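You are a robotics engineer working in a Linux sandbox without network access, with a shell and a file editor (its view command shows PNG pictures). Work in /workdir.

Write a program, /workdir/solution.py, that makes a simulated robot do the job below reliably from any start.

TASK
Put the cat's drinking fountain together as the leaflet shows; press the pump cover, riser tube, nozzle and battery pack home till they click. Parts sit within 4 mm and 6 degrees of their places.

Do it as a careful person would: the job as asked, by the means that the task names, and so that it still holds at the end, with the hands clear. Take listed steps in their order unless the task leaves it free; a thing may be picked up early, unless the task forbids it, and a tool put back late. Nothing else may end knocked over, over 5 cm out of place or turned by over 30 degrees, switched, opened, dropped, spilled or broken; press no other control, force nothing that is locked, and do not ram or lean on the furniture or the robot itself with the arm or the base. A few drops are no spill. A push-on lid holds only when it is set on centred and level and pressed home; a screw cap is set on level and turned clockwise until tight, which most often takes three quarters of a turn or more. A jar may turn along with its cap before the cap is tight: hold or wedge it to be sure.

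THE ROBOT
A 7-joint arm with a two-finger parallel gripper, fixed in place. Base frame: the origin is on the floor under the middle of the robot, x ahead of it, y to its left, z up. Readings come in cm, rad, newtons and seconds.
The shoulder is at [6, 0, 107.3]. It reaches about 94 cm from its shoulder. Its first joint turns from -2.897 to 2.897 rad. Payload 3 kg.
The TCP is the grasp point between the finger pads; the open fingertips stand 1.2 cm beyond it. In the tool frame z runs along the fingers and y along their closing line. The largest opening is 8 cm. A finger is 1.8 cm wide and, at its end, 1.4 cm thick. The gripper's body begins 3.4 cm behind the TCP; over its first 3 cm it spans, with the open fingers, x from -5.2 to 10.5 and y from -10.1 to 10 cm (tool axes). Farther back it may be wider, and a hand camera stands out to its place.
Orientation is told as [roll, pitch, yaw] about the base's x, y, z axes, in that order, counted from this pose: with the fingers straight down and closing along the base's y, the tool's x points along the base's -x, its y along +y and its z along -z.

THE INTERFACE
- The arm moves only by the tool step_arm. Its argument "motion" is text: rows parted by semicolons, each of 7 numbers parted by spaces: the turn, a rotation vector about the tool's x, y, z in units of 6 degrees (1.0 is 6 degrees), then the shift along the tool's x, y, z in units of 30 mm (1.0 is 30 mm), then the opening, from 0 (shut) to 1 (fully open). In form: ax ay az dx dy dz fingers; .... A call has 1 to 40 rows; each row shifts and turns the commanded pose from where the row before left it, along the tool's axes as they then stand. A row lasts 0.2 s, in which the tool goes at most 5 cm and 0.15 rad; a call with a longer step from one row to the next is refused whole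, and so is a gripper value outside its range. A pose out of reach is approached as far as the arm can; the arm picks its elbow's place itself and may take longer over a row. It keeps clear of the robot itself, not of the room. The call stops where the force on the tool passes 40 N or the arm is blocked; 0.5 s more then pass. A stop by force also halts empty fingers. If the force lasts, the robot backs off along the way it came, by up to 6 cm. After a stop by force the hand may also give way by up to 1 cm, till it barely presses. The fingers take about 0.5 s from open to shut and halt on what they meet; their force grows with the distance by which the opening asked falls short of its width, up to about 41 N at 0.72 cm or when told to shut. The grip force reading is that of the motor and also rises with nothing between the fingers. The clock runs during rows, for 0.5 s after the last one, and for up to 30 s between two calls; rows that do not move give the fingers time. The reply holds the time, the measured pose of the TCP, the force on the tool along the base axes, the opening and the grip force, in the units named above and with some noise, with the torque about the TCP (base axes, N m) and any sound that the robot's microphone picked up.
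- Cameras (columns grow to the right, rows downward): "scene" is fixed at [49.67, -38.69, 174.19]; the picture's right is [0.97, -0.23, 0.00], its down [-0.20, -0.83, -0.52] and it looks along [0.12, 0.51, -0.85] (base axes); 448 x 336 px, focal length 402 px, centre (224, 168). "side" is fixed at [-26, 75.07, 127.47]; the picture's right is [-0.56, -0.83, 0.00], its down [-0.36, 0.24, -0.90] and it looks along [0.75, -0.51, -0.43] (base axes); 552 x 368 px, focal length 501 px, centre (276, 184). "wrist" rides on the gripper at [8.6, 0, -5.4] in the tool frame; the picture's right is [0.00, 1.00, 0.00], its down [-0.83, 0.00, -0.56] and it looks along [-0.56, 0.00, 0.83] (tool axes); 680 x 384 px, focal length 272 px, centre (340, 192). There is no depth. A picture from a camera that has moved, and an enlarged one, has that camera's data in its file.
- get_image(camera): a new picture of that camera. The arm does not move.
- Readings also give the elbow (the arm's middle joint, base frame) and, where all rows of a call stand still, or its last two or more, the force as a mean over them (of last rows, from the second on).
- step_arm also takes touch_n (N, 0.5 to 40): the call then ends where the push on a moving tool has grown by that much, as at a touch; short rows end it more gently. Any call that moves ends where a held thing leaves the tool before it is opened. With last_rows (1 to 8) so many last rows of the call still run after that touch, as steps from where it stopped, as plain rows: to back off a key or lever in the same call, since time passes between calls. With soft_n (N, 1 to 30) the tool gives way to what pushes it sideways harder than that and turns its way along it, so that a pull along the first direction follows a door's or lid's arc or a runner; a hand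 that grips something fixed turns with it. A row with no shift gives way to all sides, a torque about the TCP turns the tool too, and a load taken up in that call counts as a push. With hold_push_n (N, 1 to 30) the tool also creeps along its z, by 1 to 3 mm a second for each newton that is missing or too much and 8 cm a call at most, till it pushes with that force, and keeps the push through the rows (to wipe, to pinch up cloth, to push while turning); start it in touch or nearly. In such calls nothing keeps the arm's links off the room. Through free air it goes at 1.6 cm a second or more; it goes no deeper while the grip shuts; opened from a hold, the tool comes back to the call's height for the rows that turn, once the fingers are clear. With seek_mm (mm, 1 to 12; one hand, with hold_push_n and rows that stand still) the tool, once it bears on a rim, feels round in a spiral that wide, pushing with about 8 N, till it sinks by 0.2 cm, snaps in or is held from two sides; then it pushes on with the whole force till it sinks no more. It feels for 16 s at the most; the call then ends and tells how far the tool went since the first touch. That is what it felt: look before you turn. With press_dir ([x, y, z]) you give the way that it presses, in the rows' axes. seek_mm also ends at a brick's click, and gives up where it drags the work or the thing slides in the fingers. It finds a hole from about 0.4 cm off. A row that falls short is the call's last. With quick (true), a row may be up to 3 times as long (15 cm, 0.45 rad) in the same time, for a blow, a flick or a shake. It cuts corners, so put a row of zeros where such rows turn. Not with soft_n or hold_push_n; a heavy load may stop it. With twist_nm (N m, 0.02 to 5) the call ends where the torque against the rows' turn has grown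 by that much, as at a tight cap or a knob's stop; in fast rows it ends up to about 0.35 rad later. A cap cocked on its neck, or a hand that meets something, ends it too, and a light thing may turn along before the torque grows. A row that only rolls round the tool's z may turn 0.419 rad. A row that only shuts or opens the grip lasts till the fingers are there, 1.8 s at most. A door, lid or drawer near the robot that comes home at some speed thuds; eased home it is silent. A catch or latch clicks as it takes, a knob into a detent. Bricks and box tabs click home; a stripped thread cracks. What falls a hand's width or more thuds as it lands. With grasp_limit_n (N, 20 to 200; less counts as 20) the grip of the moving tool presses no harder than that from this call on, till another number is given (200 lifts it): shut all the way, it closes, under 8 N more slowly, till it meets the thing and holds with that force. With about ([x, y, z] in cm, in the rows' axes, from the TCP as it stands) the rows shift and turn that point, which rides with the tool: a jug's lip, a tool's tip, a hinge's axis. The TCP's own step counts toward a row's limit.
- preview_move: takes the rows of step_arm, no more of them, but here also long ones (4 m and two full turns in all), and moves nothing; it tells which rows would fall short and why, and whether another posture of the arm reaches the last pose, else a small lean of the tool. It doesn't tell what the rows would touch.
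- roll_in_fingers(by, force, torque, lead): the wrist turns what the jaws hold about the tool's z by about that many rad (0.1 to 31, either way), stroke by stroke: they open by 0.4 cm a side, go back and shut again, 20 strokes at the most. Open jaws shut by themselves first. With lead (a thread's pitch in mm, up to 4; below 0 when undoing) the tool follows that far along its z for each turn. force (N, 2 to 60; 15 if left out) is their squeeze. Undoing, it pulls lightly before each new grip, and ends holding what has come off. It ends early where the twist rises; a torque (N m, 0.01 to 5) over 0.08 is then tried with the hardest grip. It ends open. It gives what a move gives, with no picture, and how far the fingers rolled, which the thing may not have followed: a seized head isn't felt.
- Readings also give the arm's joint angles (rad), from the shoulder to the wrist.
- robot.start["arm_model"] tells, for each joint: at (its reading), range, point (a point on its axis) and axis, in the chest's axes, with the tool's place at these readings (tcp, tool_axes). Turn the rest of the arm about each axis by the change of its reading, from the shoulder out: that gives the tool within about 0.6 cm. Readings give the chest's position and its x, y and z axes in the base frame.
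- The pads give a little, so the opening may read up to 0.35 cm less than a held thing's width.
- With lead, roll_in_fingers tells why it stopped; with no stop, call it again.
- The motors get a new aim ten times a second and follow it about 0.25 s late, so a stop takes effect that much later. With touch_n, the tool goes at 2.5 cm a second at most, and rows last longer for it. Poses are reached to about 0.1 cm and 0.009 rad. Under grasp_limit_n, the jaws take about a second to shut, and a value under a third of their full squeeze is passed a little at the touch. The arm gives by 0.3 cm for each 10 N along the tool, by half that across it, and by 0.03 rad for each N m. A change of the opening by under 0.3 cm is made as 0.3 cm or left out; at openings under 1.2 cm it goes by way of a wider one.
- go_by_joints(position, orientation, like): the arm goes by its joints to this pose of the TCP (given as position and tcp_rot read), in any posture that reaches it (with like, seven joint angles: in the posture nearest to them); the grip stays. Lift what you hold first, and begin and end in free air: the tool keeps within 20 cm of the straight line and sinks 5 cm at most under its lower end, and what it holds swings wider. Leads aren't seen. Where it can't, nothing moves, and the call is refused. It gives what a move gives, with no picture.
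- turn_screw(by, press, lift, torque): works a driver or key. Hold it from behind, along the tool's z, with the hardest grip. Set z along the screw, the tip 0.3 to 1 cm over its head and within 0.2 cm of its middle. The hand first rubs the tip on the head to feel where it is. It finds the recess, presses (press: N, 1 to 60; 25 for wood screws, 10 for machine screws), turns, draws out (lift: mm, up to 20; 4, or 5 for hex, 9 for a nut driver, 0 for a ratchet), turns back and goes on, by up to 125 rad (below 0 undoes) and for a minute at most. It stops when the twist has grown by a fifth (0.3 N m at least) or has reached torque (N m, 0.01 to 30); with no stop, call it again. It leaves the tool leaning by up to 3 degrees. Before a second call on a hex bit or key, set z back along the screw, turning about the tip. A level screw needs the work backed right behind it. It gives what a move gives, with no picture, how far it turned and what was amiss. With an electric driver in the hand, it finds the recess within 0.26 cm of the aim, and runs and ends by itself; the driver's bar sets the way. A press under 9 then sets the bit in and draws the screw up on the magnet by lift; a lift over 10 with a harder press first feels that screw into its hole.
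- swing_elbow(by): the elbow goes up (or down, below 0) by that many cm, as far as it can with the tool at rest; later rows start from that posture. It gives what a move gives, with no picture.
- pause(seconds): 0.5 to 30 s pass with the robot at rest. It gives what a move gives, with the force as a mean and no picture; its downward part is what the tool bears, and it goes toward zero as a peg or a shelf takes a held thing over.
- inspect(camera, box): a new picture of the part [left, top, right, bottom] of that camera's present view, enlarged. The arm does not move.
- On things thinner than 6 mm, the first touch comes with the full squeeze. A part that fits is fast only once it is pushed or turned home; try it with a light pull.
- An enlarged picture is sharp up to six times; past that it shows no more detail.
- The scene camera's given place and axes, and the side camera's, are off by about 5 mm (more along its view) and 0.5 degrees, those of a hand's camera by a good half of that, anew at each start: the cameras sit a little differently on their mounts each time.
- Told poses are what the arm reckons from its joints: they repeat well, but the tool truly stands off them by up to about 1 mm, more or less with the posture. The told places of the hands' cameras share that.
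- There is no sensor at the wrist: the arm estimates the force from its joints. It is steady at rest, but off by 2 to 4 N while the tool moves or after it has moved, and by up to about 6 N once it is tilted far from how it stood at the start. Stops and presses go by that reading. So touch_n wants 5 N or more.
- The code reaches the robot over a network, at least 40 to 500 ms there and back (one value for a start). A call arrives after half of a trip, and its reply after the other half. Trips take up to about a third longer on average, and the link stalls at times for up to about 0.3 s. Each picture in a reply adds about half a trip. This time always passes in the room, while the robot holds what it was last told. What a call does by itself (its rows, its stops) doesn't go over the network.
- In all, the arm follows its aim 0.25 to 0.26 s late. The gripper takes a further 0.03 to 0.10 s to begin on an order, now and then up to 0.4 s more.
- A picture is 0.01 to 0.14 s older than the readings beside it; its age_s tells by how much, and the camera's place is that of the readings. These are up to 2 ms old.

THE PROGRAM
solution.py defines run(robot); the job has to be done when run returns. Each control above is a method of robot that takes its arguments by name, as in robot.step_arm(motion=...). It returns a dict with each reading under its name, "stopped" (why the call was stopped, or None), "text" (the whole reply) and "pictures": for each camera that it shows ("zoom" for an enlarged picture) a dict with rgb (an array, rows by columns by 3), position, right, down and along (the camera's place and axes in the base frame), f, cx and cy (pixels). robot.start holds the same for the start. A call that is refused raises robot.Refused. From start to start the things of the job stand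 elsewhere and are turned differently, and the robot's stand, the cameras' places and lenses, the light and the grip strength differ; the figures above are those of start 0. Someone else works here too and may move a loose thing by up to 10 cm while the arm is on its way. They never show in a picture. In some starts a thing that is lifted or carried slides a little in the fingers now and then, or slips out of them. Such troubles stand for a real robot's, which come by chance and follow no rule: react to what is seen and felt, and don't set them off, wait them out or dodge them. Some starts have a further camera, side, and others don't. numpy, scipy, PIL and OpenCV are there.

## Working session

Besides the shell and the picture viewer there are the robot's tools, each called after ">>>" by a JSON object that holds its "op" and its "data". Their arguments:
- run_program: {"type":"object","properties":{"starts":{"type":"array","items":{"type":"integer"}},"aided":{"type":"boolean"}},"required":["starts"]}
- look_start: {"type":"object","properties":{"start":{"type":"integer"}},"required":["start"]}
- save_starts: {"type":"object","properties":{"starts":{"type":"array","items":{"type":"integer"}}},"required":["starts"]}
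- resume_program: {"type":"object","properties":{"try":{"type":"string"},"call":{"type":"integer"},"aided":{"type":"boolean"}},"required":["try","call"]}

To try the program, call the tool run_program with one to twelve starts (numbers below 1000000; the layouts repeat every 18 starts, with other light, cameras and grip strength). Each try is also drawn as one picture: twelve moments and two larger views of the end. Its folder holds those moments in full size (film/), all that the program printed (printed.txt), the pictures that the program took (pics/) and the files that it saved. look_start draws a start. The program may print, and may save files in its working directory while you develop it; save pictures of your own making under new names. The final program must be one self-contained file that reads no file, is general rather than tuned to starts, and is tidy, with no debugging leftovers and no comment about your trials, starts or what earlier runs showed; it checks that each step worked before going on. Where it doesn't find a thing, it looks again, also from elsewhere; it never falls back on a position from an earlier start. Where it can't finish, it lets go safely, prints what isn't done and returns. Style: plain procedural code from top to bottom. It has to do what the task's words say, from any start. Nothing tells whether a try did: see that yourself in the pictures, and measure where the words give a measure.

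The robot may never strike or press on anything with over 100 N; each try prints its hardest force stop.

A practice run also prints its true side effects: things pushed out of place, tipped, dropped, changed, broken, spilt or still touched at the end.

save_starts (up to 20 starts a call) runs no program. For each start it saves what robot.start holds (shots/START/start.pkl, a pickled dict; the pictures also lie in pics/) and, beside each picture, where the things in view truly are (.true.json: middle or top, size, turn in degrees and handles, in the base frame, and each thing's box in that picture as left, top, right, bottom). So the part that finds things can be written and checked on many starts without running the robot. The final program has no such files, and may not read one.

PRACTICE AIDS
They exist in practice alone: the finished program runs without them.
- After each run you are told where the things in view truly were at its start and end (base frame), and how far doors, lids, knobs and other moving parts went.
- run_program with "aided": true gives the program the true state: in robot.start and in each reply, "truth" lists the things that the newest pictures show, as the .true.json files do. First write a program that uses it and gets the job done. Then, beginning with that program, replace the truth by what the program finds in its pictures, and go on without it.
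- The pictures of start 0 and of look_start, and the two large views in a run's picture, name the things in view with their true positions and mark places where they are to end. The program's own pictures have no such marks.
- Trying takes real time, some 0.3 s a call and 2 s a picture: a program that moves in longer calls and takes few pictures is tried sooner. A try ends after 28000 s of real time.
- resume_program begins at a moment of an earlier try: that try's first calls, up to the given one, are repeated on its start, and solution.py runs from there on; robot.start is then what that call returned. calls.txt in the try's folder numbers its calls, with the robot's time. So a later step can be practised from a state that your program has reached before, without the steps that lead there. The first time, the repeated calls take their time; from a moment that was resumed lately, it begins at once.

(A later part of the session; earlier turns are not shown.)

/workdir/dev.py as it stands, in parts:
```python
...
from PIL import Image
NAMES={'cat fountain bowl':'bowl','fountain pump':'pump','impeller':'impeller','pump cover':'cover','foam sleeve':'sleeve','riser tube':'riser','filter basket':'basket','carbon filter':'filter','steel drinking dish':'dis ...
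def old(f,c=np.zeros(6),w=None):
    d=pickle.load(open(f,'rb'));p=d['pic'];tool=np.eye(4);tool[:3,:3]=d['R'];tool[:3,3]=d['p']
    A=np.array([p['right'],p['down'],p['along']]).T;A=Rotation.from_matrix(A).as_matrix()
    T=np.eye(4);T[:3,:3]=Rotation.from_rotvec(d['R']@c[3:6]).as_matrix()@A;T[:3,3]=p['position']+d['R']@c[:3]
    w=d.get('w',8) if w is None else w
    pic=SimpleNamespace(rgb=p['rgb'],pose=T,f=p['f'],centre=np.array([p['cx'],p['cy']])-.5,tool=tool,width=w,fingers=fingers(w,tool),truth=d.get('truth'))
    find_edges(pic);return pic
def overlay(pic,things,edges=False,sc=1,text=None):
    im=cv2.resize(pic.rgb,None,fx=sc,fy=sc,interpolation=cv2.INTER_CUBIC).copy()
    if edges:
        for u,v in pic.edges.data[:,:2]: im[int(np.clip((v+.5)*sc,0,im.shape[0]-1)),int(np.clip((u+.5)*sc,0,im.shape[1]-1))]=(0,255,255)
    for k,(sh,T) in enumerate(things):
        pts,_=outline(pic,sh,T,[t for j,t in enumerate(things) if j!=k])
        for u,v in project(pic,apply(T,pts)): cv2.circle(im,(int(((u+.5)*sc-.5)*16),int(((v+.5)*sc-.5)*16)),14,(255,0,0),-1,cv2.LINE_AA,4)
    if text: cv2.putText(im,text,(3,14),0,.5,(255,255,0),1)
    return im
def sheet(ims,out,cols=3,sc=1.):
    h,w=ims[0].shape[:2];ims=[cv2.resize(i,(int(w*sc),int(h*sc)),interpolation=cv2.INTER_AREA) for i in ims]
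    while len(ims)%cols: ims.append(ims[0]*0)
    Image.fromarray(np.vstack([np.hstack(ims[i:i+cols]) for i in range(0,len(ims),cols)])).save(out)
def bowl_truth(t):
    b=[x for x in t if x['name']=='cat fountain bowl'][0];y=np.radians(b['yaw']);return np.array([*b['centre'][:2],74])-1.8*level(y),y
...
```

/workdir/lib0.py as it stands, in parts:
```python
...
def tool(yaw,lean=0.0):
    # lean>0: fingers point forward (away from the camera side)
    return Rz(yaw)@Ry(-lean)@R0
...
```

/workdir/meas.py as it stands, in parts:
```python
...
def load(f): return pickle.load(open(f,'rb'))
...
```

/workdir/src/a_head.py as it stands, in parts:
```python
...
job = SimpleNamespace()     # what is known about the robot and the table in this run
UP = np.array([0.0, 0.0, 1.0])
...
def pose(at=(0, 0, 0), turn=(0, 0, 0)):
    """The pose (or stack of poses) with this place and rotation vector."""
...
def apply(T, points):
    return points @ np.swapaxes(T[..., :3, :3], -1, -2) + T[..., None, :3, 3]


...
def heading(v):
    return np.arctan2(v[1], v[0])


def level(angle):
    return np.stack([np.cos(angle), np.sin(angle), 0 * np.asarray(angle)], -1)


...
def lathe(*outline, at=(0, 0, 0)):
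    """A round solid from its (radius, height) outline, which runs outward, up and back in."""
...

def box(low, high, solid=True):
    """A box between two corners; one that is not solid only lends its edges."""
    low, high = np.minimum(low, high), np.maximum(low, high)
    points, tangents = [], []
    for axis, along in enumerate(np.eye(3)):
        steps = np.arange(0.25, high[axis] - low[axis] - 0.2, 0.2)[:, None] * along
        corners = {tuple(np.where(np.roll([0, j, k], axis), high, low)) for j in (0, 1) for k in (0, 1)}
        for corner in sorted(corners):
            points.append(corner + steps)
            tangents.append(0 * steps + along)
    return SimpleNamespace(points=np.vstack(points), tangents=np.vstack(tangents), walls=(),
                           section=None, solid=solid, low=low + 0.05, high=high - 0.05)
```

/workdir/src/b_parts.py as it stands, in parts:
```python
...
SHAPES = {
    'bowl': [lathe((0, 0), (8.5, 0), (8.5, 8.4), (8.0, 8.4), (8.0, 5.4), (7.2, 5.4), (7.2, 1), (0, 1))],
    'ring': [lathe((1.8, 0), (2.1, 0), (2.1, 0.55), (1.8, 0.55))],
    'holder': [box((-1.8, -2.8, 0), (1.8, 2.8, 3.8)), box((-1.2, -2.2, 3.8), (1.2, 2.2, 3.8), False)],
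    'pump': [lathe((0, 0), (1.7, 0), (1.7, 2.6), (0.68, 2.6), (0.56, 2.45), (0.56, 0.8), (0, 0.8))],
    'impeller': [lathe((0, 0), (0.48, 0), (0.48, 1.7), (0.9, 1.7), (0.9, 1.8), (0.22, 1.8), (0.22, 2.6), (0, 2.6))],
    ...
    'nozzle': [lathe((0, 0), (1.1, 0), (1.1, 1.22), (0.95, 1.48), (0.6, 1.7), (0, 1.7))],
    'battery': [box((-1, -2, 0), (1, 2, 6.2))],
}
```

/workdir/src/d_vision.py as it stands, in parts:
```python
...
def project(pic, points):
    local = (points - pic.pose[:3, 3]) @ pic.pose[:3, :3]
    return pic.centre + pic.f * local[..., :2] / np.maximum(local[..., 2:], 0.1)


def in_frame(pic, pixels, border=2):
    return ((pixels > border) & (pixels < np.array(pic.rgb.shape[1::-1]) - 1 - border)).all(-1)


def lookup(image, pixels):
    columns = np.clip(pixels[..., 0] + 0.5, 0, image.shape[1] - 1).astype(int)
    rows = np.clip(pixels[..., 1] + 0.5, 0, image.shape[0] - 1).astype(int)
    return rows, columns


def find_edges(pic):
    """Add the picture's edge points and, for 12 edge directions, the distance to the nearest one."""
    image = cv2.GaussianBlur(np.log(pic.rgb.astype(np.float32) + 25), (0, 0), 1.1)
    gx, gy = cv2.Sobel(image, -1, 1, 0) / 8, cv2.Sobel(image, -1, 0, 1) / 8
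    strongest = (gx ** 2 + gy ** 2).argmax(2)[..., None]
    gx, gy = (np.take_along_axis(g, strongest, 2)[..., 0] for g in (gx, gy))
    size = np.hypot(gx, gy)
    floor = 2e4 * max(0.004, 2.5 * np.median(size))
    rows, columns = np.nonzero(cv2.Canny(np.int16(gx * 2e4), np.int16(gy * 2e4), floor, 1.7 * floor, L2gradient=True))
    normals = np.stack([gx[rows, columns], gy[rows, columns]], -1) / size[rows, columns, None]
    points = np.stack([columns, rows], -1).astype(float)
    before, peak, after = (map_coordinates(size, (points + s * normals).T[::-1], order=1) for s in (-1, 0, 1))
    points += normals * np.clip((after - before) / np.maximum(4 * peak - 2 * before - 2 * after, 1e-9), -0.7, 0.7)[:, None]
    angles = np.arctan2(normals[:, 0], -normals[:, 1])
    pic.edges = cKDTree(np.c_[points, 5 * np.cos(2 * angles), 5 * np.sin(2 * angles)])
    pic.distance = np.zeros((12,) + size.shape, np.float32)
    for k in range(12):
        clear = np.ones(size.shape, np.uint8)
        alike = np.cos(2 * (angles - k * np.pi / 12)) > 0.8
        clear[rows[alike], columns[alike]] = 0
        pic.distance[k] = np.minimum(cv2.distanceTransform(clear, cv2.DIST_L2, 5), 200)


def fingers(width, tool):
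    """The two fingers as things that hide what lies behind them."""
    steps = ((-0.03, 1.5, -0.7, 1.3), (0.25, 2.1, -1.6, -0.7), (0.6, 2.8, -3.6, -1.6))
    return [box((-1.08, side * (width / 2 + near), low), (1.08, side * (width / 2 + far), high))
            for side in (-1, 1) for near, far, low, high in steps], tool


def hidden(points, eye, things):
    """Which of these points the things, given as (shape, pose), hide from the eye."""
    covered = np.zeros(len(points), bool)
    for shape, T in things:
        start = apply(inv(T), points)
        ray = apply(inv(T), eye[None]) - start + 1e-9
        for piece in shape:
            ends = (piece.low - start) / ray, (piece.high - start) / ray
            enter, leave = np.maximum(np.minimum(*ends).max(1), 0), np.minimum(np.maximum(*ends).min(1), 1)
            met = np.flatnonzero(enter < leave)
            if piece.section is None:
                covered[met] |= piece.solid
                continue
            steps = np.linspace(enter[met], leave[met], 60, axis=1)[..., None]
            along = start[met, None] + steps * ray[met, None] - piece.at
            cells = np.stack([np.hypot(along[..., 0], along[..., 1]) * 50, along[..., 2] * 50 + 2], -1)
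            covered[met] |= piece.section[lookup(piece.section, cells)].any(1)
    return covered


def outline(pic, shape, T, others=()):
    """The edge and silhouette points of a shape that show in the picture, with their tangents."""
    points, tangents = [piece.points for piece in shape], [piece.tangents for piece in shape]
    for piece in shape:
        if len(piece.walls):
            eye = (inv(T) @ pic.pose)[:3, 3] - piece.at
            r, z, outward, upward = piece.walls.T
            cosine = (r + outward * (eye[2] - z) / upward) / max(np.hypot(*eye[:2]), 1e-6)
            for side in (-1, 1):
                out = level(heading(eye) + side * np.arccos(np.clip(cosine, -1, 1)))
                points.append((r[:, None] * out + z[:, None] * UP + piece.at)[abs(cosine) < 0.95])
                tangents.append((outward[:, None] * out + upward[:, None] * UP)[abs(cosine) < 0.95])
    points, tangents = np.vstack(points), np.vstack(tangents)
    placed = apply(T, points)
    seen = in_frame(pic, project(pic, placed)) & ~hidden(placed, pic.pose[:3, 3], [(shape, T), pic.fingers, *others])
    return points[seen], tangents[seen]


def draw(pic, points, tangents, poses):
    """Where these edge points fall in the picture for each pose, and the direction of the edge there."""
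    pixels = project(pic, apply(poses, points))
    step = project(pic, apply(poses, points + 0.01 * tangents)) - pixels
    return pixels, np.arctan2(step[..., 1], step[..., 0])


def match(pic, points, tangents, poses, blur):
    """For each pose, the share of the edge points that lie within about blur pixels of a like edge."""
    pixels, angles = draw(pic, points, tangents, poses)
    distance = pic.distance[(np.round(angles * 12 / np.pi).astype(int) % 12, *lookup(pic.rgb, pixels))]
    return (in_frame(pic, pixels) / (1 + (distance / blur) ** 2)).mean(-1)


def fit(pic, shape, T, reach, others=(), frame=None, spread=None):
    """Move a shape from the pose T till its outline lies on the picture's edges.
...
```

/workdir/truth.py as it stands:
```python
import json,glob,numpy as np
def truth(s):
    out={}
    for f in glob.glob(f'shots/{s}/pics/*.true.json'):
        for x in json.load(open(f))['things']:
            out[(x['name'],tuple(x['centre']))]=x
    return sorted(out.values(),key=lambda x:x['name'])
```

View /workdir/tmp/a.png

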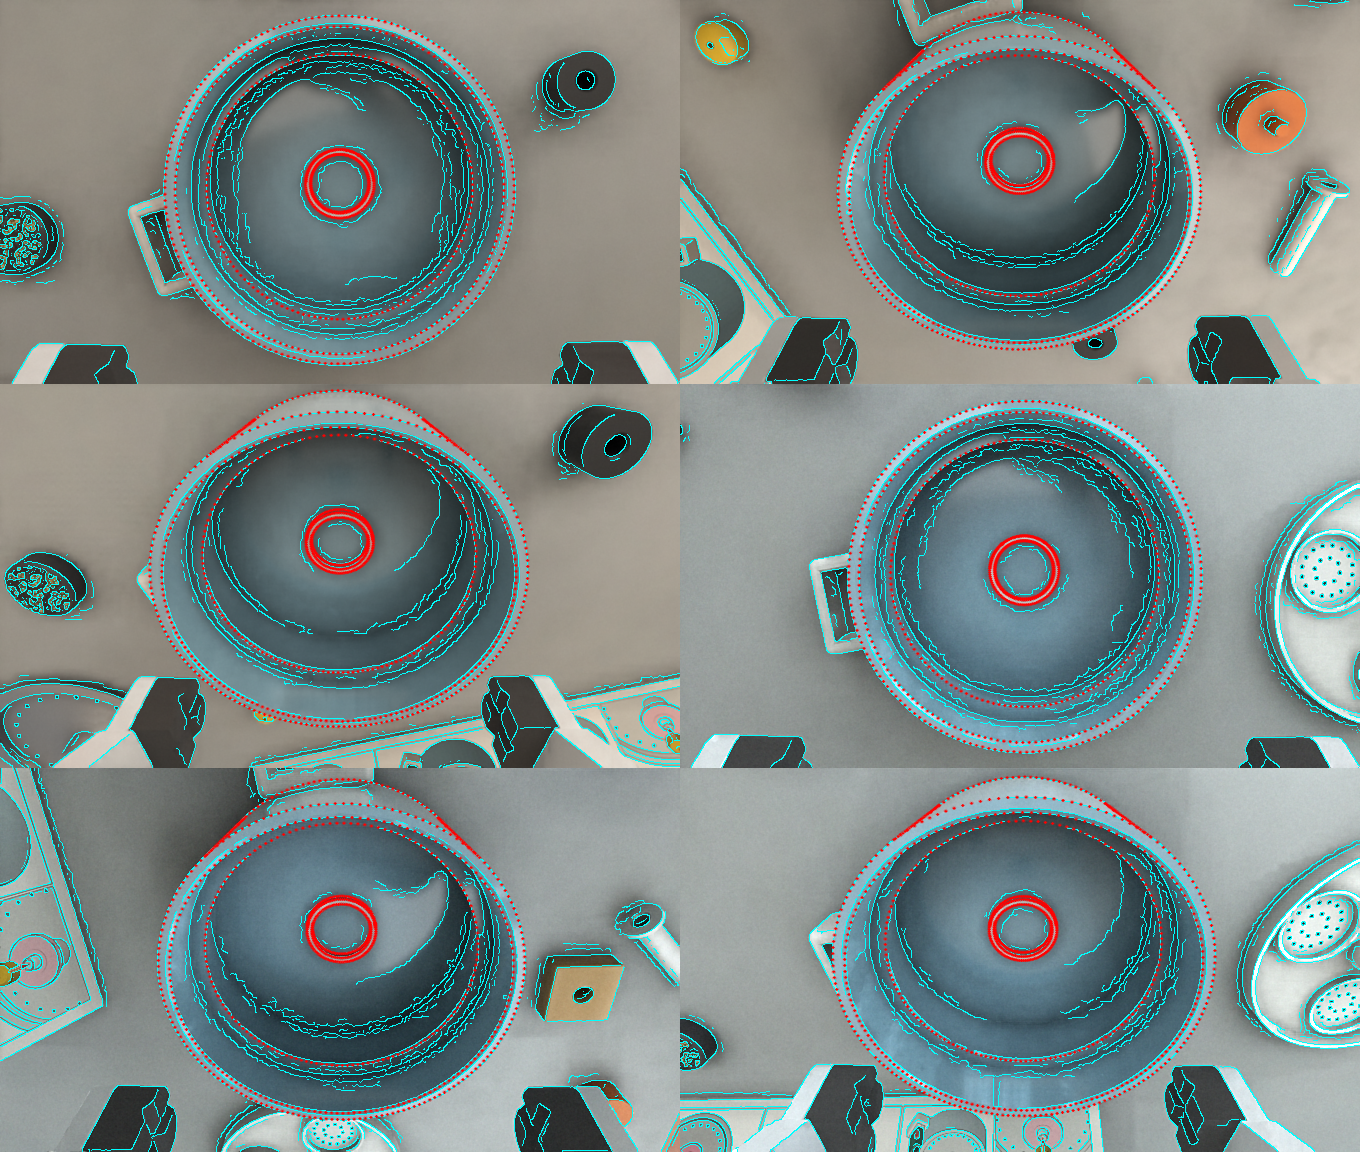

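```bash
cd /workdir; python3 - <<'E'
import re
s=open('src/d_vision.py').read()
s=s.replace("""    image = cv2.GaussianBlur(np.log(pic.rgb.astype(np.float32) + 25), (0, 0), 1.1)
    gx, gy = cv2.Sobel(image, -1, 1, 0) / 8, cv2.Sobel(image, -1, 0, 1) / 8
""","""    image = cv2.GaussianBlur(pic.rgb.astype(np.float32), (0, 0), 1.1)
    brightness = 8 * (cv2.GaussianBlur(image, (0, 0), 8) + 30)
    gx, gy = cv2.Sobel(image, -1, 1, 0) / brightness, cv2.Sobel(image, -1, 0, 1) / brightness
""").replace("max(0.004, 2.5 * np.median(size))","max(0.005, 2.5 * np.median(size))")
open('src/d_vision.py','w').write(s)
E
cat > t3.py <<'E'
exec(open('dev.py').read())
from truth import truth
ims=[];C={}
sh=[lathe((7.2,5.0),(8.5,5),(8.5,8.4),(8.0,8.4),(8.0,5.4),(7.2,5.4)),lathe((1.8,1),(2.1,1),(2.1,1.55),(1.8,1.55))]
sh=SHAPES['bowl']+sh[1:]
def skew(v): return np.cross(np.eye(3),v)
for s in (0,1,2,3,4,5,7,8):
    B,y=bowl_truth(truth(s));A=[];b=[]
    for k in range(5):
        pic=old(f'runs/012_start{s}/cal{k}.pkl')
        T,q=fit(pic,sh,pose(B),[1.2,1.2,1.2,0.02,0.02,0],frame=pose(B+[0,0,7]))
        R=pic.tool[:3,:3]
        for h in (1,8.4):
            m=apply(T,h*UP[None])[0]
            A.append(np.c_[np.eye(3),-R,skew(m-pic.pose[:3,3])@R]/.05);b.append((m-h*UP-B)/.05)
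    for zs in (1.,.03):
        P=np.diag(1/np.array([9,9,zs,.4,.3,.4,.005,.005,.005]))
        x=np.linalg.lstsq(np.vstack(A+[P]),np.concatenate(b+[np.zeros(9)]),rcond=None)[0]
        print(s,x[:3],x[3:6],x[6:]*1000,'rms %.3f'%(.05*np.std(np.vstack(A)@x-np.concatenate(b))))
    C[s]=x[3:]
    pic=old(f'runs/012_start{s}/survey4.pkl',x[3:]);w=pic.width
    f=[box((-.9,sg*w/2,-.6),(.9,sg*(w/2+1.4),1.2)) for sg in(-1,1)];pic.fingers=([],pic.tool)
    im=overlay(pic,[(f,pic.tool)],sc=4)
    ims.append(np.hstack([im[1040:1440,640:1000],im[1040:1440,1720:2080]]))
pickle.dump(C,open('tmp/C.pkl','wb'))
sheet(ims,'tmp/a.png',2)
E
python3 t3.py
```

```text
0 [-0.066 -0.051 -0.046] [-0.08  -0.017 -0.08 ] [-2.723  0.779 -0.965] rms 0.038
0 [-0.063 -0.05  -0.004] [-0.077 -0.017 -0.124] [-2.723  1.043 -0.967] rms 0.039
1 [-0.099 -0.083 -0.038] [-0.072 -0.261  0.32 ] [ 0.537 -2.943  0.154] rms 0.026
1 [-0.098 -0.081 -0.004] [-0.07  -0.261  0.284] [ 0.546 -2.728  0.139] rms 0.027
2 [-0.064  0.043 -0.15 ] [ 0.478  0.048 -0.447] [-2.785 -0.696 -1.667] rms 0.036
2 [-0.054  0.039 -0.015] [ 0.486  0.048 -0.589] [-2.764  0.13  -1.665] rms 0.038
3 [ 0.029  0.036 -0.154] [ 0.038 -0.086  0.205] [-1.009  2.208 -2.911] rms 0.046
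3 [ 0.033  0.046 -0.015] [ 0.046 -0.085  0.059] [-0.99   3.052 -2.876] rms 0.048
4 [ 0.049  0.096 -0.024] [-0.176 -0.117  0.208] [ 0.588 -1.536 -0.41 ] rms 0.032
4 [ 0.049  0.098 -0.002] [-0.174 -0.117  0.185] [ 0.588 -1.408 -0.407] rms 0.032
5 [-0.09   0.117  0.02 ] [0.356 0.209 0.117] [-0.745  0.869 -0.75 ] rms 0.040
5 [-0.09   0.116  0.002] [0.355 0.209 0.135] [-0.749  0.756 -0.752] rms 0.040
7 [ 0.074 -0.004 -0.072] [ 0.419  0.099 -0.243] [ 0.352 -1.031 -0.689] rms 0.029
7 [ 0.078 -0.001 -0.007] [ 0.423  0.099 -0.312] [ 0.319 -0.64  -0.663] rms 0.029
8 [ 0.099  0.015 -0.117] [-0.113 -0.069 -0.038] [2.086 3.459 2.798] rms 0.015
8 [ 0.105  0.015 -0.008] [-0.105 -0.064 -0.151] [1.454 3.893 4.169] rms 0.016
```

View /workdir/tmp/a.png

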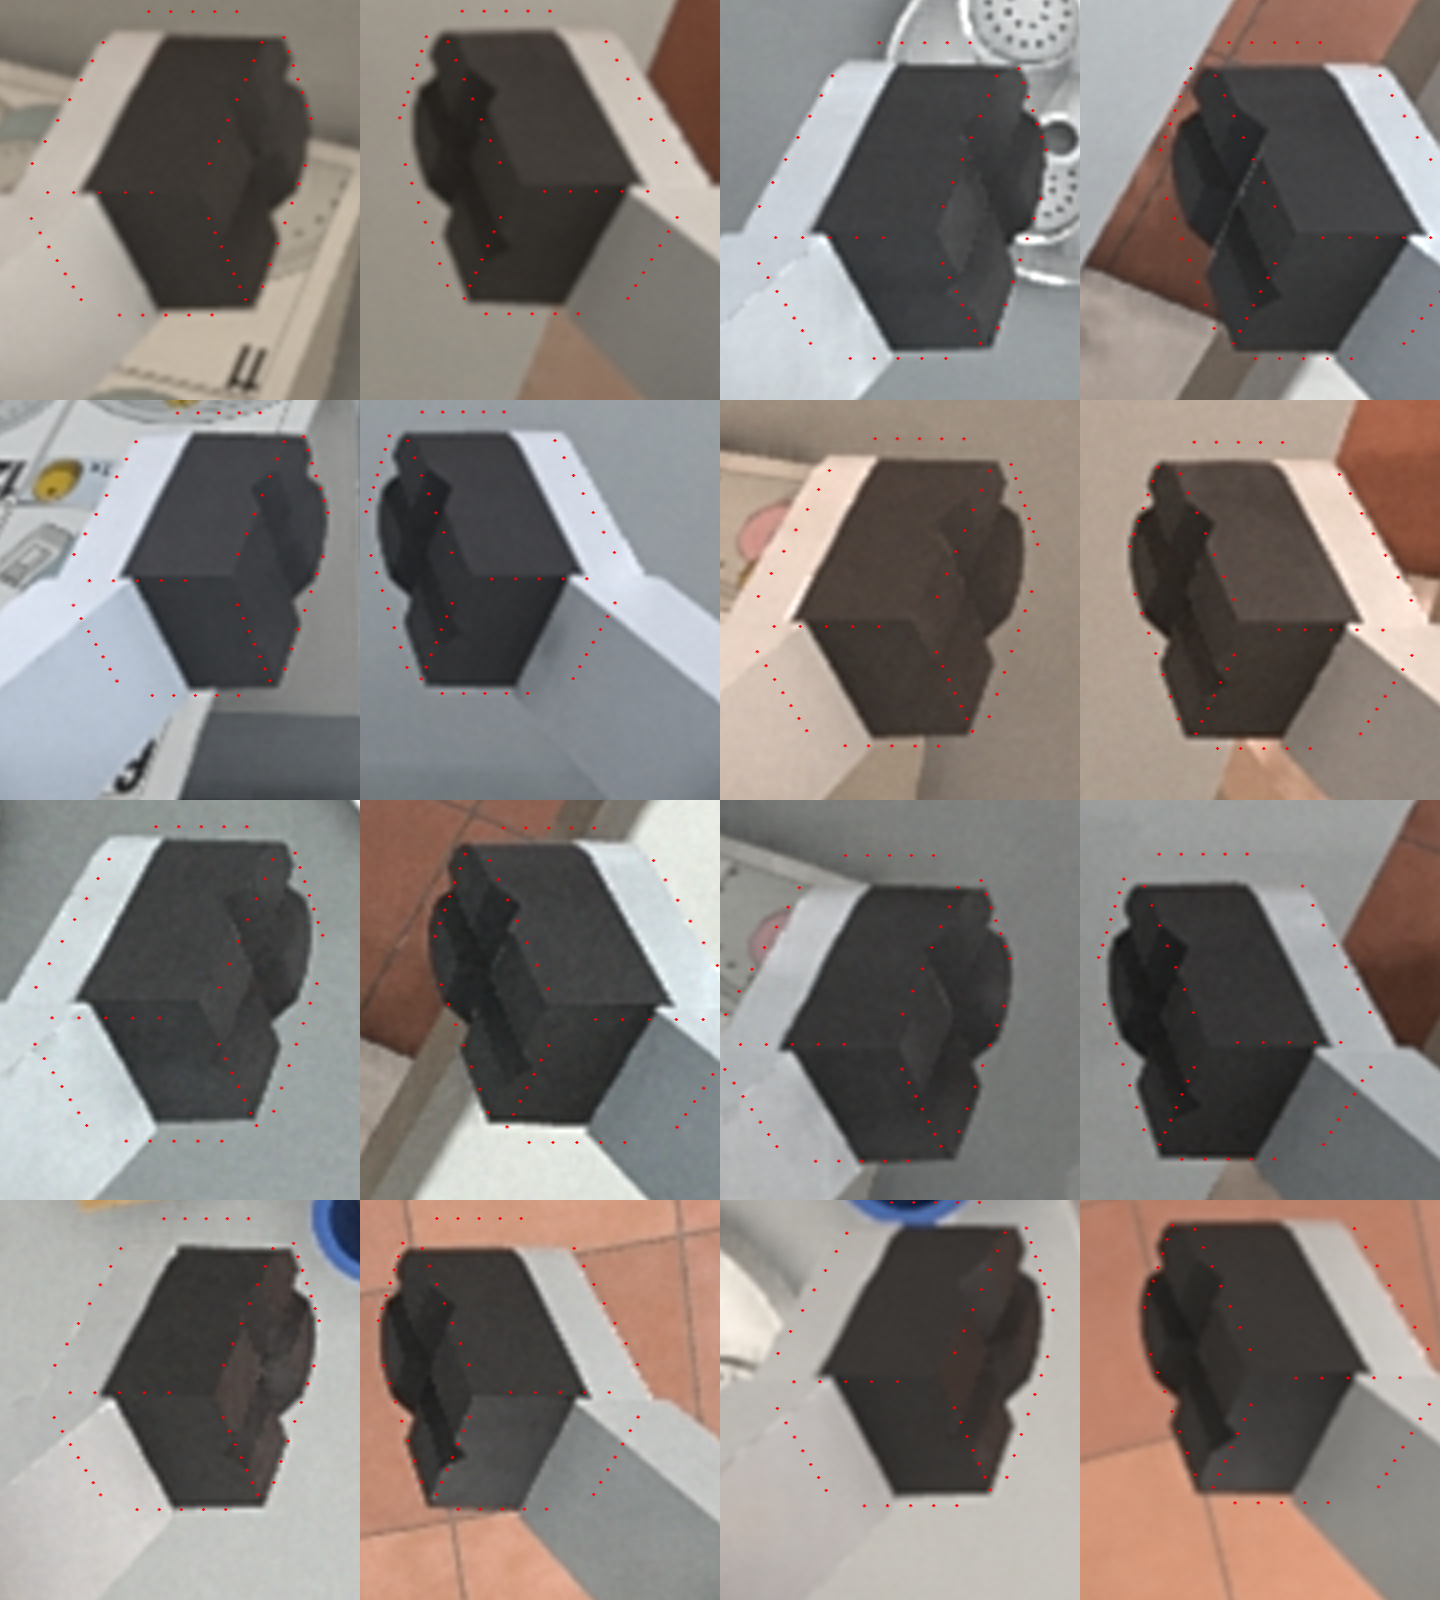

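```bash
cd /workdir; cat > t4.py <<'E'
exec(open('dev.py').read())
C=pickle.load(open('tmp/C.pkl','rb'))
def edge(v,s):
    g=np.abs(np.gradient(v));k=g.argmax();a=slice(max(k-6,0),k+7);w=np.clip(g[a]-.4*g[k],0,None);return (s[a]*w).sum()/w.sum()
out=[]
for s in C:
  res=[]
  for k in range(5):
    pic=old(f'runs/012_start{s}/survey{k}.pkl',C[s]);G=pic.rgb.mean(2)
    def prof(a,b,spread):
        t=np.linspace(0,1,81);P=np.array(a)+t[:,None,None]*(np.array(b)-a)+np.linspace(-1,1,9)[None,:,None]*np.array(spread)
        uv=project(pic,apply(pic.tool,P.reshape(-1,3)));v=map_coordinates(G,uv.T[::-1],order=3).reshape(81,9).mean(1)
        return np.array(a)+edge(v,t)*(np.array(b)-a)
    r=[]
    for sg in(-1,1):
        r+=[prof([.88,sg*4.6,.6],[.88,sg*4.6,1.5],[0,.2,0])[2],sg*prof([.88,sg*4.7,.6],[.88,sg*5.45,.6],[0,0,.1])[1],sg*prof([.88,sg*4.7,-.1],[.88,sg*5.45,-.1],[0,0,.1])[1],
            prof([.88,sg*4.6,-.2],[.88,sg*4.6,-1],[0,.15,0])[2],sg*prof([.3,sg*4.6,-.55],[.3,sg*5.4,-.55],[.1,0,0])[1],sg*prof([-.4,sg*4.6,-.55],[-.4,sg*5.4,-.55],[.1,0,0])[1],prof([-.3,sg*4.5,-.55],[-1.4,sg*4.5,-.55],[0,.15,0])[0]]
    res.append(r)
  print(s,np.median(res,0).round(2),pic.width);out.append(np.median(res,0))
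m=np.mean(out,0);print((m[:7]+m[7:])/2)
E
python3 t4.py
```

```text
0 [ 0.95  4.96  4.97 -0.78  4.88  4.87 -0.9   0.99  5.03  5.04 -0.53  4.92  4.92 -0.83] 8.01
1 [ 1.01  5.    5.   -0.65  4.87  4.87 -0.86  0.99  5.04  5.04 -0.55  4.94  4.94 -0.88] 8.0
2 [ 0.99  4.99  5.   -0.54  4.89  4.89 -0.86  0.97  4.98  4.99 -0.56  4.87  4.87 -0.89] 8.0
3 [ 0.95  5.06  5.07 -0.57  4.98  4.98 -0.88  0.96  4.86  4.86 -0.55  4.77  4.78 -0.91] 7.99
4 [ 0.98  5.02  5.02 -0.58  4.89  4.9  -0.81  0.97  4.87  4.88 -0.54  4.75  4.75 -0.85] 8.0
5 [ 0.89  4.85  4.85 -0.68  4.82  4.82 -1.03  0.89  4.99  5.   -0.63  4.97  4.96 -1.  ] 8.01
7 [ 0.92  4.91  4.91 -0.86  4.84  4.84 -0.93  0.91  4.95  4.95 -0.6   4.88  4.88 -0.96] 8.01
8 [ 0.94  4.98  4.99 -0.8   4.88  4.88 -0.86  0.94  4.88  4.88 -0.57  4.78  4.79 -0.87] 8.01
[ 0.954  4.96   4.965 -0.625  4.872  4.871 -0.895]
```

```bash
cd /workdir
cat > t5.py <<'E'
exec(open('dev.py').read())
from truth import truth
C=pickle.load(open('tmp/C.pkl','rb'))
FACE={'pump':(1.2,2.6),'cover':(1.3,2.1),'sleeve':(2.46,3.4),'flower':(1.8,1.5),'nozzle':(.55,1.7),'filter':(1.2,1.6),'battery':(1,2),'block':(1.3,1.6),'riser':(.2,1.5),'impeller':(.4,2.3),'basket':(6,.3),'dish':(4,.2),'bowl':(8.25,8.4),'bowlin':(4,1)}
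acc={k:[] for k in FACE}
for s in C:
  for k in range(5):
    pic=old(f'runs/012_start{s}/survey{k}.pkl',C[s]);B,_=bowl_truth(truth(s))
    L=np.log(cv2.GaussianBlur(pic.rgb.astype(np.float32),(0,0),.8)+8)
    P=B+np.stack(np.meshgrid(np.arange(-35,35,2.),np.arange(-35,35,2.),[0]),-1).reshape(-1,3);uv=project(pic,P);ok=in_frame(pic,uv)&~hidden(P,pic.pose[:3,3],[pic.fingers])
    v=L[lookup(L,uv[ok])];v=v[np.ptp(v,axis=1)<.3];tab=np.median(v,0)
    D=L-tab;D=np.stack([D[...,0]-D[...,1],D[...,2]-D[...,1],D.mean(2)],-1)
    if k==2:print(s,np.exp(tab)-8)
    for x in truth(s):
      for n in [NAMES[x['name']]]+(['bowlin'] if 'bowl' in x['name'] else []):
        c=B if 'bowl' in n else np.array([*x['centre'][:2],74]);r,z=FACE[n]
        P=c+r*level(np.arange(12)*np.pi/6)+z*UP;uv=project(pic,P)
        if in_frame(pic,uv).all() and not hidden(P,pic.pose[:3,3],[pic.fingers]+([] if n=='bowl' else [(SHAPES['bowl'],pose(B))])).any(): acc[n].append(np.median(D[lookup(D,uv)],0))
for n,a in acc.items(): a=np.array(a);print(n,len(a),'med',np.median(a,0).round(2),'min',a.min(0).round(2),'max',a.max(0).round(2))
E
python3 t5.py
```

```text
0 [136.783 130.852 120.104]
1 [141.105 145.769 147.862]
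2 [134.557 139.26  142.613]
3 [171.864 155.891 141.197]
4 [154.857 161.786 159.848]
5 [125.953 128.068 126.448]
7 [144.591 146.747 143.848]
8 [143.908 142.377 136.649]
pump 29 med [ 0.    0.02 -0.79] min [-0.02  0.02 -1.03] max [ 0.02  0.03 -0.41]
cover 27 med [ 0.55 -0.51 -0.21] min [ 0.47 -0.74 -0.45] max [ 0.62 -0.38 -0.08]
sleeve 22 med [-0.34  0.48 -0.37] min [-0.37  0.45 -0.5 ] max [-0.31  0.49 -0.18]
flower 29 med [0.38 0.11 0.15] min [0.33 0.1  0.05] max [0.4  0.13 0.23]
nozzle 28 med [ 0.18 -0.84 -0.12] min [ 0.15 -0.99 -0.27] max [ 0.19 -0.58 -0.01]
filter 88 med [ 0.09 -0.13 -0.71] min [ 0.06 -0.2  -0.86] max [ 0.13 -0.07 -0.47]
battery 25 med [-0.6  -0.12 -0.37] min [-0.67 -0.14 -0.5 ] max [-0.49 -0.11 -0.19]
block 8 med [ 0.23 -0.38  0.01] min [ 0.19 -0.43 -0.12] max [ 0.24 -0.29  0.13]
riser 26 med [ 0.01 -0.    0.39] min [ 0.   -0.02  0.29] max [0.03 0.01 0.49]
impeller 30 med [ 0.02 -0.01  0.11] min [-0.02 -0.02 -0.11] max [0.03 0.   0.23]
basket 19 med [ 0.02 -0.01  0.22] min [ 0.01 -0.02  0.16] max [ 0.03 -0.    0.32]
dish 17 med [ 0.03 -0.02 -0.06] min [-0.   -0.04 -0.15] max [0.05 0.03 0.05]
bowl 20 med [-0.15  0.08  0.08] min [-0.16  0.07 -0.03] max [-0.13  0.09  0.15]
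bowlin 22 med [-0.18  0.1  -0.22] min [-0.21  0.08 -0.27] max [-0.15  0.11 -0.09]
```

```bash
cd /workdir; cat hand.py | head -30; python3 - <<'E'
s=open('src/a_head.py').read()
i=s.index('def box(')
s=s[:i]+'''def wires(*ends):
    """Straight edges, each given by its two ends."""
    points, tangents = [], []
    for a, b in np.array(ends, float):
        count = int(np.clip(norm(b - a) / 0.15, 6, 40))
        points.append(np.linspace(a, b, count + 2)[1:-1])
        tangents.append(np.tile((b - a) / norm(b - a), (count, 1)))
    return SimpleNamespace(points=np.vstack(points), tangents=np.vstack(tangents), walls=(), low=None)


def rectangle(x, y, z, gap=0.0):
    """The ends of a level rectangle's sides, drawn back from its corners by gap."""
    return [side for s in (-1, 1) for side in (((s * x, gap - y, z), (s * x, y - gap, z)),
                                               ((gap - x, s * y, z), (x - gap, s * y, z)))]


def block(x, y, z, gap=0.2):
    """A box that stands on its origin, with these half widths and this height."""
    posts = [((i * x, j * y, gap), (i * x, j * y, z - gap)) for i in (-1, 1) for j in (-1, 1)]
    piece = wires(*rectangle(x, y, 0, gap), *rectangle(x, y, z, gap), *posts)
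    piece.low, piece.high, piece.section = np.array([-x, -y, 0]) + 0.05, np.array([x, y, z]) - 0.05, None
    return piece
'''
open('src/a_head.py','w').write(s)
s=open('src/b_parts.py').read()
s=s.replace("[box((-1.8, -2.8, 0), (1.8, 2.8, 3.8)), box((-1.2, -2.2, 3.8), (1.2, 2.2, 3.8), False)]","[block(1.8, 2.8, 3.8), wires(*rectangle(1.2, 2.2, 3.8))]").replace("[box((-1, -2, 0), (1, 2, 6.2))],","[block(1, 2, 6.2)],\n    'block': [block(2.2, 2.2, 1.6)],")
s+='''FINGER_EDGES = [wires(*[((x0, side * y0, z0), (x1, side * y1, z1)) for side in (-1, 1) for x0, y0, z0, x1, y1, z1 in (
    (0.88, 4.2, 0.955, 0.88, 4.9, 0.955), (0.88, 4.96, 0.85, 0.88, 4.96, -0.45),
    (0.7, 4.87, -0.55, -0.8, 4.87, -0.55), (-0.895, 4.2, -0.55, -0.895, 4.8, -0.55))])]

# How the two long parts lie on the table, with their tops toward +x.
LYING = {'riser': pose((-3.75, 0, 1.2), (0, 1.64, 0)), 'battery': pose((-3.1, 0, 1.0), (0, np.pi / 2, 0))}

# Colours against the table's, as ranges of log red/green, log blue/green, log brightness and contrast.
COLOURS = {
    'table': ((-0.055, 0.055), (-0.055, 0.055), (-0.5, 0.3), (0, 0.035)),
    'steel': ((-0.07, 0.09), (-0.08, 0.07), (-0.35, 0.13), (0, 9)),
    'white': ((-0.06, 0.07), (-0.07, 0.06), (0.1, 2), (0, 9)),
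    'spoked': ((-0.07, 0.08), (-0.08, 0.07), (-0.3, 2), (0.035, 9)),
    'black': ((-0.06, 0.06), (-0.03, 0.1), (-3, -0.3), (0, 9)),
    'speckled': ((0, 0.3), (-0.45, -0.02), (-3, -0.25), (0, 9)),
    'pale blue': ((-0.28, -0.08), (0.03, 0.2), (-0.8, 0.5), (0, 9)),
    'blue': ((-0.6, -0.2), (0.3, 0.8), (-1.5, 0.3), (0, 9)),
    'orange': ((0.38, 0.9), (-1.1, -0.3), (-1, 0.3), (0, 9)),
    'pink': ((0.22, 0.55), (0.03, 0.25), (-0.5, 0.6), (0, 9)),
    'yellow': ((0.06, 0.3), (-1.5, -0.5), (-0.8, 0.4), (0, 9)),
    'green': ((-1, -0.35), (-0.3, 0), (-1.5, 0.2), (0, 9)),
    'wood': ((0.12, 0.33), (-0.55, -0.2), (-0.5, 0.4), (0, 9)),
}


def ring(radius, z, count=10):
    return radius * level(np.arange(count) * 2 * np.pi / count) + z * UP


def patch(x, y, z):
    return np.array([(i * x, j * y, z) for i in (0, -1, -0.5, 0.5, 1) for j in (-1, 1)])


# Each thing on the table: its colour, points of its top that show it, and the radius that it covers.
LOOKS = {
    'bowl': ('pale blue', ring(8.25, 8.4), 8.5),
    'dish': ('steel', ring(4.5, 0.2), 8.7),
    'basket': ('white', ring(7.0, 0.4), 7.85),
    'sleeve': ('blue', ring(2.46, 3.4), 2.8),
    'flower': ('pink', ring(1.8, 1.5), 2.75),
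    'battery': ('green', patch(2.5, 1.4, 2.0), 3.7),
    'cover': ('orange', ring(1.3, 2.1), 2.0),
    'nozzle': ('yellow', ring(0.6, 1.6), 1.1),
    'filter': ('speckled', ring(1.3, 1.6), 2.2),
    'pump': ('black', ring(1.2, 2.6), 1.7),
    'block': ('wood', ring(1.5, 1.6), 3.1),
    'riser': ('white', patch(3.0, 0.25, 1.2), 3.9),
    'impeller': ('spoked', ring(0.55, 2.3), 0.9),
}
'''
open('src/b_parts.py','w').write(s)

s=open('src/d_vision.py').read()
i=s.index('def fingers(');j=s.index('def hidden(')
s=s[:i]+'''def fingers(width):
    """Boxes round the two fingers, as pairs of corners in the tool's frame."""
    steps = ((-0.03, 1.5, -0.7, 1.2), (0.25, 2.1, -1.6, -0.7), (0.6, 2.8, -3.6, -1.6))
    return np.sort([((-1, side * (width / 2 + near), low), (1, side * (width / 2 + far), high))
                    for side in (-1, 1) for near, far, low, high in steps], axis=1)


'''+s[j:]
s=s.replace("""        for piece in shape:
            ends = (piece.low""","""        for piece in (piece for piece in shape if piece.low is not None):
            ends = (piece.low""").replace("covered[met] |= piece.solid","covered[met] = True")
i=s.index('def outline(');j=s.index('def draw(')
s=s[:i]+'''def outline(eye, shape, T, others=()):
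    """The edge and silhouette points of a shape that show from the eye, with their tangents."""
    points, tangents = [piece.points for piece in shape], [piece.tangents for piece in shape]
    for piece in shape:
        if len(piece.walls):
            local = apply(inv(T), eye[None])[0] - piece.at
            r, z, outward, upward = piece.walls.T
            cosine = (r + outward * (local[2] - z) / upward) / max(np.hypot(*local[:2]), 1e-6)
            for side in (-1, 1):
                out = level(heading(local) + side * np.arccos(np.clip(cosine, -1, 1)))
                points.append((r[:, None] * out + z[:, None] * UP + piece.at)[abs(cosine) < 0.95])
                tangents.append((outward[:, None] * out + upward[:, None] * UP)[abs(cosine) < 0.95])
    points, tangents = np.vstack(points), np.vstack(tangents)
    seen = ~hidden(apply(T, points), eye, [(shape, T), *others])
    return points[seen], tangents[seen]


def shown(pic, shape, T, others=()):
    """The part of a shape's outline that lies in the picture, clear of the fingers."""
    points, tangents = outline(pic.pose[:3, 3], shape, T, others)
    pixels = project(pic, apply(T, points))
    seen = in_frame(pic, pixels) & pic.clear[lookup(pic.clear, pixels)] | behind_check
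    return points[seen], tangents[seen]


'''+s[j:]
s=s.replace("""    pixels = project(pic, apply(T, points))
    seen = in_frame(pic, pixels) & pic.clear[lookup(pic.clear, pixels)] | behind_check
""","""    seen = visible(pic, apply(T, points), ())
""").replace('''def shown(pic''','''def visible(pic, points, others):
    return in_frame(pic, project(pic, points)) & ~hidden(points, pic.pose[:3, 3], [pic.fingers, *others])


def shown(pic''').replace("outline(pic, shape,","shown(pic, shape,")
open('src/d_vision.py','w').write(s)
s=open('dev.py').read()
s=s.replace("fingers=fingers(w,tool)","fingers=([SimpleNamespace(low=a,high=b,section=None) for a,b in fingers(w)],tool)").replace("outline(pic,sh","shown(pic,sh")
open('dev.py','w').write(s)
E
cat > src/e_find.py <<'E'


# ---------------------------------------------------------------- finding things on the table

def on_plane(pic, pixels, z):
    rays = np.c_[(pixels - pic.centre) / pic.f, np.ones(len(pixels))] @ pic.pose[:3, :3].T
    return pic.pose[:3, 3] + rays * (z - pic.pose[2, 3]) / np.minimum(rays[:, 2:], -0.05)


def find_colours(pic):
    """Add a mask for each colour, judged against the table's own colour round about."""
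    pic.clear = np.ones(pic.rgb.shape[:2], np.uint8)
    for low, high in fingers(pic.width):
        corners = np.where(np.indices((2, 2, 2)).reshape(3, -1).T, high + 0.1, low - 0.1)
        cv2.fillConvexPoly(pic.clear, cv2.convexHull(np.int32(project(pic, apply(pic.tool, corners)))), 0)
    pic.clear = pic.clear > 0
    image = np.log(cv2.GaussianBlur(pic.rgb.astype(np.float32), (0, 0), 0.8) + 8)
    red, green, blue = cv2.split(cv2.GaussianBlur(image, (0, 0), 1.0))
    light = image.mean(2)
    contrast = cv2.GaussianBlur(np.hypot(*np.gradient(light)), (0, 0), 1.5)
    tone = np.dstack([red - green, blue - green, light, contrast])
    places = on_plane(pic, np.indices(light.shape)[::-1].reshape(2, -1).T, job.table).reshape(*light.shape, 3)
    near = norm(places - job.middle, axis=2)
    plain = pic.clear & (contrast < 0.02) & (abs(tone[..., :2]).max(2) < 0.2)
    tone[..., :3] -= np.median(tone[plain & (near <= np.quantile(near[plain], 0.4))], 0)[:3]
    for _ in range(2):
        weight = np.float32(plain & (abs(tone[..., :2]).max(2) < 0.04) & (abs(tone[..., 2]) < 0.17))
        sums = cv2.GaussianBlur(np.dstack([tone[..., :3] * weight[..., None], weight])[::8, ::8], (0, 0), 7)
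        tone[..., :3] -= cv2.resize(sums[..., :3] / (sums[..., 3:] + 0.02), light.shape[::-1])
    pic.masks = {colour: (cv2.inRange(tone, *np.array(ranges, float).T.copy()) > 0) & pic.clear & (near < 75)
                 for colour, ranges in COLOURS.items()}


def share(pic, mask, points):
    """The share of these points (along the last axis but one) that the mask covers in the picture."""
    pixels = project(pic, points)
    return (mask[lookup(mask, pixels)] & in_frame(pic, pixels)).mean(-1)


def spot(pic, kind):
    """The places where a thing of this kind seems to rest on the table, as (score, pose)."""
    colour, face, radius = LOOKS[kind]
    mask, rest = pic.masks[colour], LYING.get(kind, np.eye(4))
    points, tangents = outline(60 * UP, SHAPES[kind], rest)
    few = np.random.default_rng(0).permutation(len(points))[:64]
    step = 0.45 if radius > 7 else 0.25
    marks = on_plane(pic, np.argwhere(mask)[:, ::-1], job.table + face[0, 2])
    marks = np.unique(np.round(marks[:, :2] / step) @ [1, 1j]) * step
    marks = np.c_[marks.real, marks.imag, np.full(len(marks), job.table + face[0, 2])]
    turns = {'riser': np.arange(0, 6.28, 0.1), 'battery': np.arange(0, 3.14, 0.1), 'block': np.arange(0, 1.57, 0.15)}
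    scores, poses = [], []
    for turn in turns.get(kind, [0]):
        turned = pose(turn=turn * UP)
        places = marks - apply(turned, face)[0]
        for point in apply(turned, face)[[3, 5, 8]] if kind in turns else ():
            places = places[share(pic, mask, places[:, None] + point) > 0]
        coloured = share(pic, mask, places[:, None] + apply(turned, face))
        places, coloured = places[coloured > 0.55], coloured[coloured > 0.55]
        around = share(pic, pic.masks['table'], places[:, None] + ring(radius + 1.8, 0, 16))
        kept = around > (0.5 if kind == 'impeller' else 0.15)
        poses.append(pose(places[kept]) @ turned @ rest)
        scores.append(match(pic, points[few], tangents[few], poses[-1], 1.6) * coloured[kept] * (0.7 + 0.3 * around[kept]))
    scores, poses, found = np.concatenate(scores), np.concatenate(poses), []
    while len(scores) and scores.max() > 0.25 and len(found) < 6:
        best = poses[scores.argmax()]
        found.append((scores.max(), best))
        apart = norm((poses @ inv(rest))[:, :3, 3] - (best @ inv(rest))[:3, 3], axis=1) > 1.5 * radius
        scores, poses = scores[apart], poses[apart]
    return found
E
cat > t6.py <<'E'
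exec(open('dev.py').read())
from truth import truth
C=pickle.load(open('tmp/C.pkl','rb'));job.table=74
res={k:([],[]) for k in LOOKS};tt={k:0 for k in LOOKS}
for s in C:
  B,_=bowl_truth(truth(s));job.middle=B;best={}
  for k in range(5):
    pic=old(f'runs/012_start{s}/survey{k}.pkl');find_colours(pic)
    T=[(NAMES[x['name']],B if 'bowl' in x['name'] else np.array(x['centre'])) for x in truth(s)+pic.truth]
    for kind in LOOKS:
        t=time.time();f=spot(pic,kind);tt[kind]+=time.time()-t
        for sc,P in f:
            c=(P@inv(LYING.get(kind,np.eye(4))))[:3,3]
            d=[(norm((p-c)[:2]),n,tuple(p[:2].round())) for n,p in T if n==kind]
            if d and min(d)[0]<1.6: key=min(d)[1:];best[key]=best.get(key,[])+[sc]
            else: res[kind][1].append((round(float(sc),2),s,k,min((norm((p-c)[:2]),n) for n,p in T)[1][:4]+'%.0f'%min(norm((p-c)[:2]) for n,p in T)))
  for key,v in best.items(): res[key[0]][0].append(max(v))
for k,(a,b) in res.items(): print(k,'%.2fs'%(tt[k]/40),len(a),np.sort(a)[:8].round(2),'false',sorted(b)[::-1][:6])
E
python3 t6.py
```

```text
from meas import *
D='runs/005_start0/'
for tag,ax,st in (('hy',0,2),('hyz',0,1),('hx',1,2),('hxc',1,1)):
    d=load(D+tag+'.pkl');pic=d['pic'];im=np.ascontiguousarray(pic['rgb'][...,::-1]);im=cv2.resize(im,None,fx=1.25,fy=1.25,interpolation=cv2.INTER_CUBIC)
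    def pr(a,z):
        v=np.zeros(3);v[ax]=a;v[2]=z
        return tuple(np.round(project(pic,d['p']+d['R']@v)*1.25).astype(int))
    ov=im.copy()
    for a in range(-14,15,st): cv2.line(ov,pr(a,-26),pr(a,3),(0,255,0) if a else (0,0,255),1);cv2.putText(im,str(a),pr(a,2.5),0,.35,(0,255,255))
    for z in range(-26,3,st): cv2.line(ov,pr(-14,z),pr(14,z),(0,255,0) if z else (0,0,255),1);cv2.putText(im,str(z),pr(-6 if st==1 else -14,z),0,.35,(0,255,255))
    cv2.imwrite(f'tmp/g_{tag}.png',cv2.addWeighted(im,.75,ov,.25,0))Traceback (most recent call last):
  File "/workdir/t6.py", line 9, in <module>
    T=[(NAMES[x['name']],B if 'bowl' in x['name'] else np.array(x['centre'])) for x in truth(s)+pic.truth]
        ~~~~~^^^^^^^^^^^
KeyError: 'fountain leaflet'
```

```bash
cd /workdir; sed -i "s/'small drying block':'block'}/'small drying block':'block','fountain leaflet':'leaflet'}/" dev.py; sed -i 's/NAMES\[x\[.name.\]\]/NAMES.get(x["name"],"other")/' t6.py; python3 t6.py; python3 - <<'E'
exec(open('dev.py').read())
for s in (0,1,2,3,4,5,7,8):
    t=[x for k in range(5) for x in pickle.load(open(f'runs/012_start{s}/survey{k}.pkl','rb'))['truth']]
    print(s,[x for x in t if 'leaf' in x['name']][:1],set(x['name'] for x in t)-set(NAMES))
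E
```

```text
bowl 0.01s 8 [0.44 0.49 0.51 0.56 0.58 0.6  0.6  0.62] false [(0.37, 5, 4, 'bowl4'), (0.28, 3, 4, 'bowl5')]
dish 0.17s 8 [0.58 0.67 0.7  0.71 0.75 0.79 0.79 0.81] false [(0.32, 4, 2, 'bask1'), (0.3, 7, 1, 'bask0'), (0.29, 4, 4, 'bask2'), (0.29, 1, 2, 'bask2'), (0.28, 3, 2, 'bask1'), (0.27, 5, 3, 'bask1')]
basket 0.01s 6 [0.26 0.26 0.29 0.29 0.3  0.3 ] false [(0.31, 1, 2, 'bask3'), (0.3, 5, 1, 'slee15'), (0.28, 4, 2, 'bask2'), (0.28, 3, 3, 'leaf13'), (0.27, 5, 4, 'slee17'), (0.27, 4, 1, 'bowl24')]
sleeve 0.00s 7 [0.58 0.65 0.66 0.76 0.79 0.81 0.86] false []
flower 0.00s 8 [0.8  0.81 0.81 0.82 0.85 0.86 0.86 0.89] false []
battery 0.01s 8 [0.67 0.71 0.72 0.72 0.73 0.78 0.8  0.82] false []
cover 0.00s 8 [0.77 0.78 0.8  0.81 0.81 0.82 0.86 0.89] false []
nozzle 0.00s 8 [0.54 0.54 0.59 0.6  0.74 0.78 0.88 0.89] false []
filter 0.01s 24 [0.74 0.76 0.76 0.78 0.79 0.79 0.79 0.79] false [(0.26, 0, 2, 'bloc1')]
pump 0.01s 8 [0.75 0.77 0.79 0.81 0.83 0.83 0.84 0.86] false [(0.36, 4, 1, 'slee0'), (0.36, 2, 3, 'filt3'), (0.35, 8, 2, 'filt3'), (0.35, 8, 0, 'pump3'), (0.35, 7, 1, 'filt3'), (0.35, 1, 2, 'slee0')]
block 0.01s 7 [0.74 0.77 0.78 0.79 0.8  0.83 0.86] false [(0.75, 5, 2, 'impe9'), (0.67, 1, 1, 'cove7'), (0.58, 4, 1, 'rise6')]
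riser 0.78s 8 [0.61 0.61 0.64 0.69 0.69 0.7  0.7  0.77] false [(0.54, 4, 0, 'filt9'), (0.52, 2, 1, 'filt20'), (0.51, 1, 0, 'nozz14'), (0.5, 1, 1, 'impe30'), (0.49, 3, 2, 'leaf15'), (0.49, 2, 3, 'bask4')]
impeller 0.03s 8 [0.48 0.49 0.6  0.61 0.63 0.64 0.66 0.7 ] false [(0.66, 1, 1, 'dish2'), (0.59, 0, 2, 'dish2'), (0.58, 5, 4, 'slee37'), (0.58, 5, 2, 'dish1'), (0.55, 4, 1, 'dish2'), (0.54, 0, 1, 'dish2')]
0 [{'name': 'fountain leaflet', 'centre': [77.8, 50.8, 87.3], 'size': [42.0, 19.3, 26.5], 'yaw': -46.0, 'tilt': 0, 'foot_top_z': [74.0, 100.5]}] set()
1 [] set()
2 [{'name': 'fountain leaflet', 'centre': [81.1, -34.0, 87.3], 'size': [42.0, 19.3, 26.5], 'yaw': -90.0, 'tilt': 0, 'foot_top_z': [74.0, 100.5]}] set()
3 [{'name': 'fountain leaflet', 'centre': [29.2, 86.5, 87.3], 'size': [42.0, 19.3, 26.5], 'yaw': 4.0, 'tilt': 0, 'foot_top_z': [74.0, 100.5]}] set()
4 [{'name': 'fountain leaflet', 'centre': [25.2, 84.3, 87.3], 'size': [42.0, 19.3, 26.5], 'yaw': -2.0, 'tilt': 0, 'foot_top_z': [74.0, 100.5]}] set()
5 [{'name': 'fountain leaflet', 'centre': [19.0, 85.7, 87.3], 'size': [42.0, 19.3, 26.5], 'yaw': 0.0, 'tilt': 0, 'foot_top_z': [74.0, 100.5]}] set()
7 [] set()
8 [] set()
```

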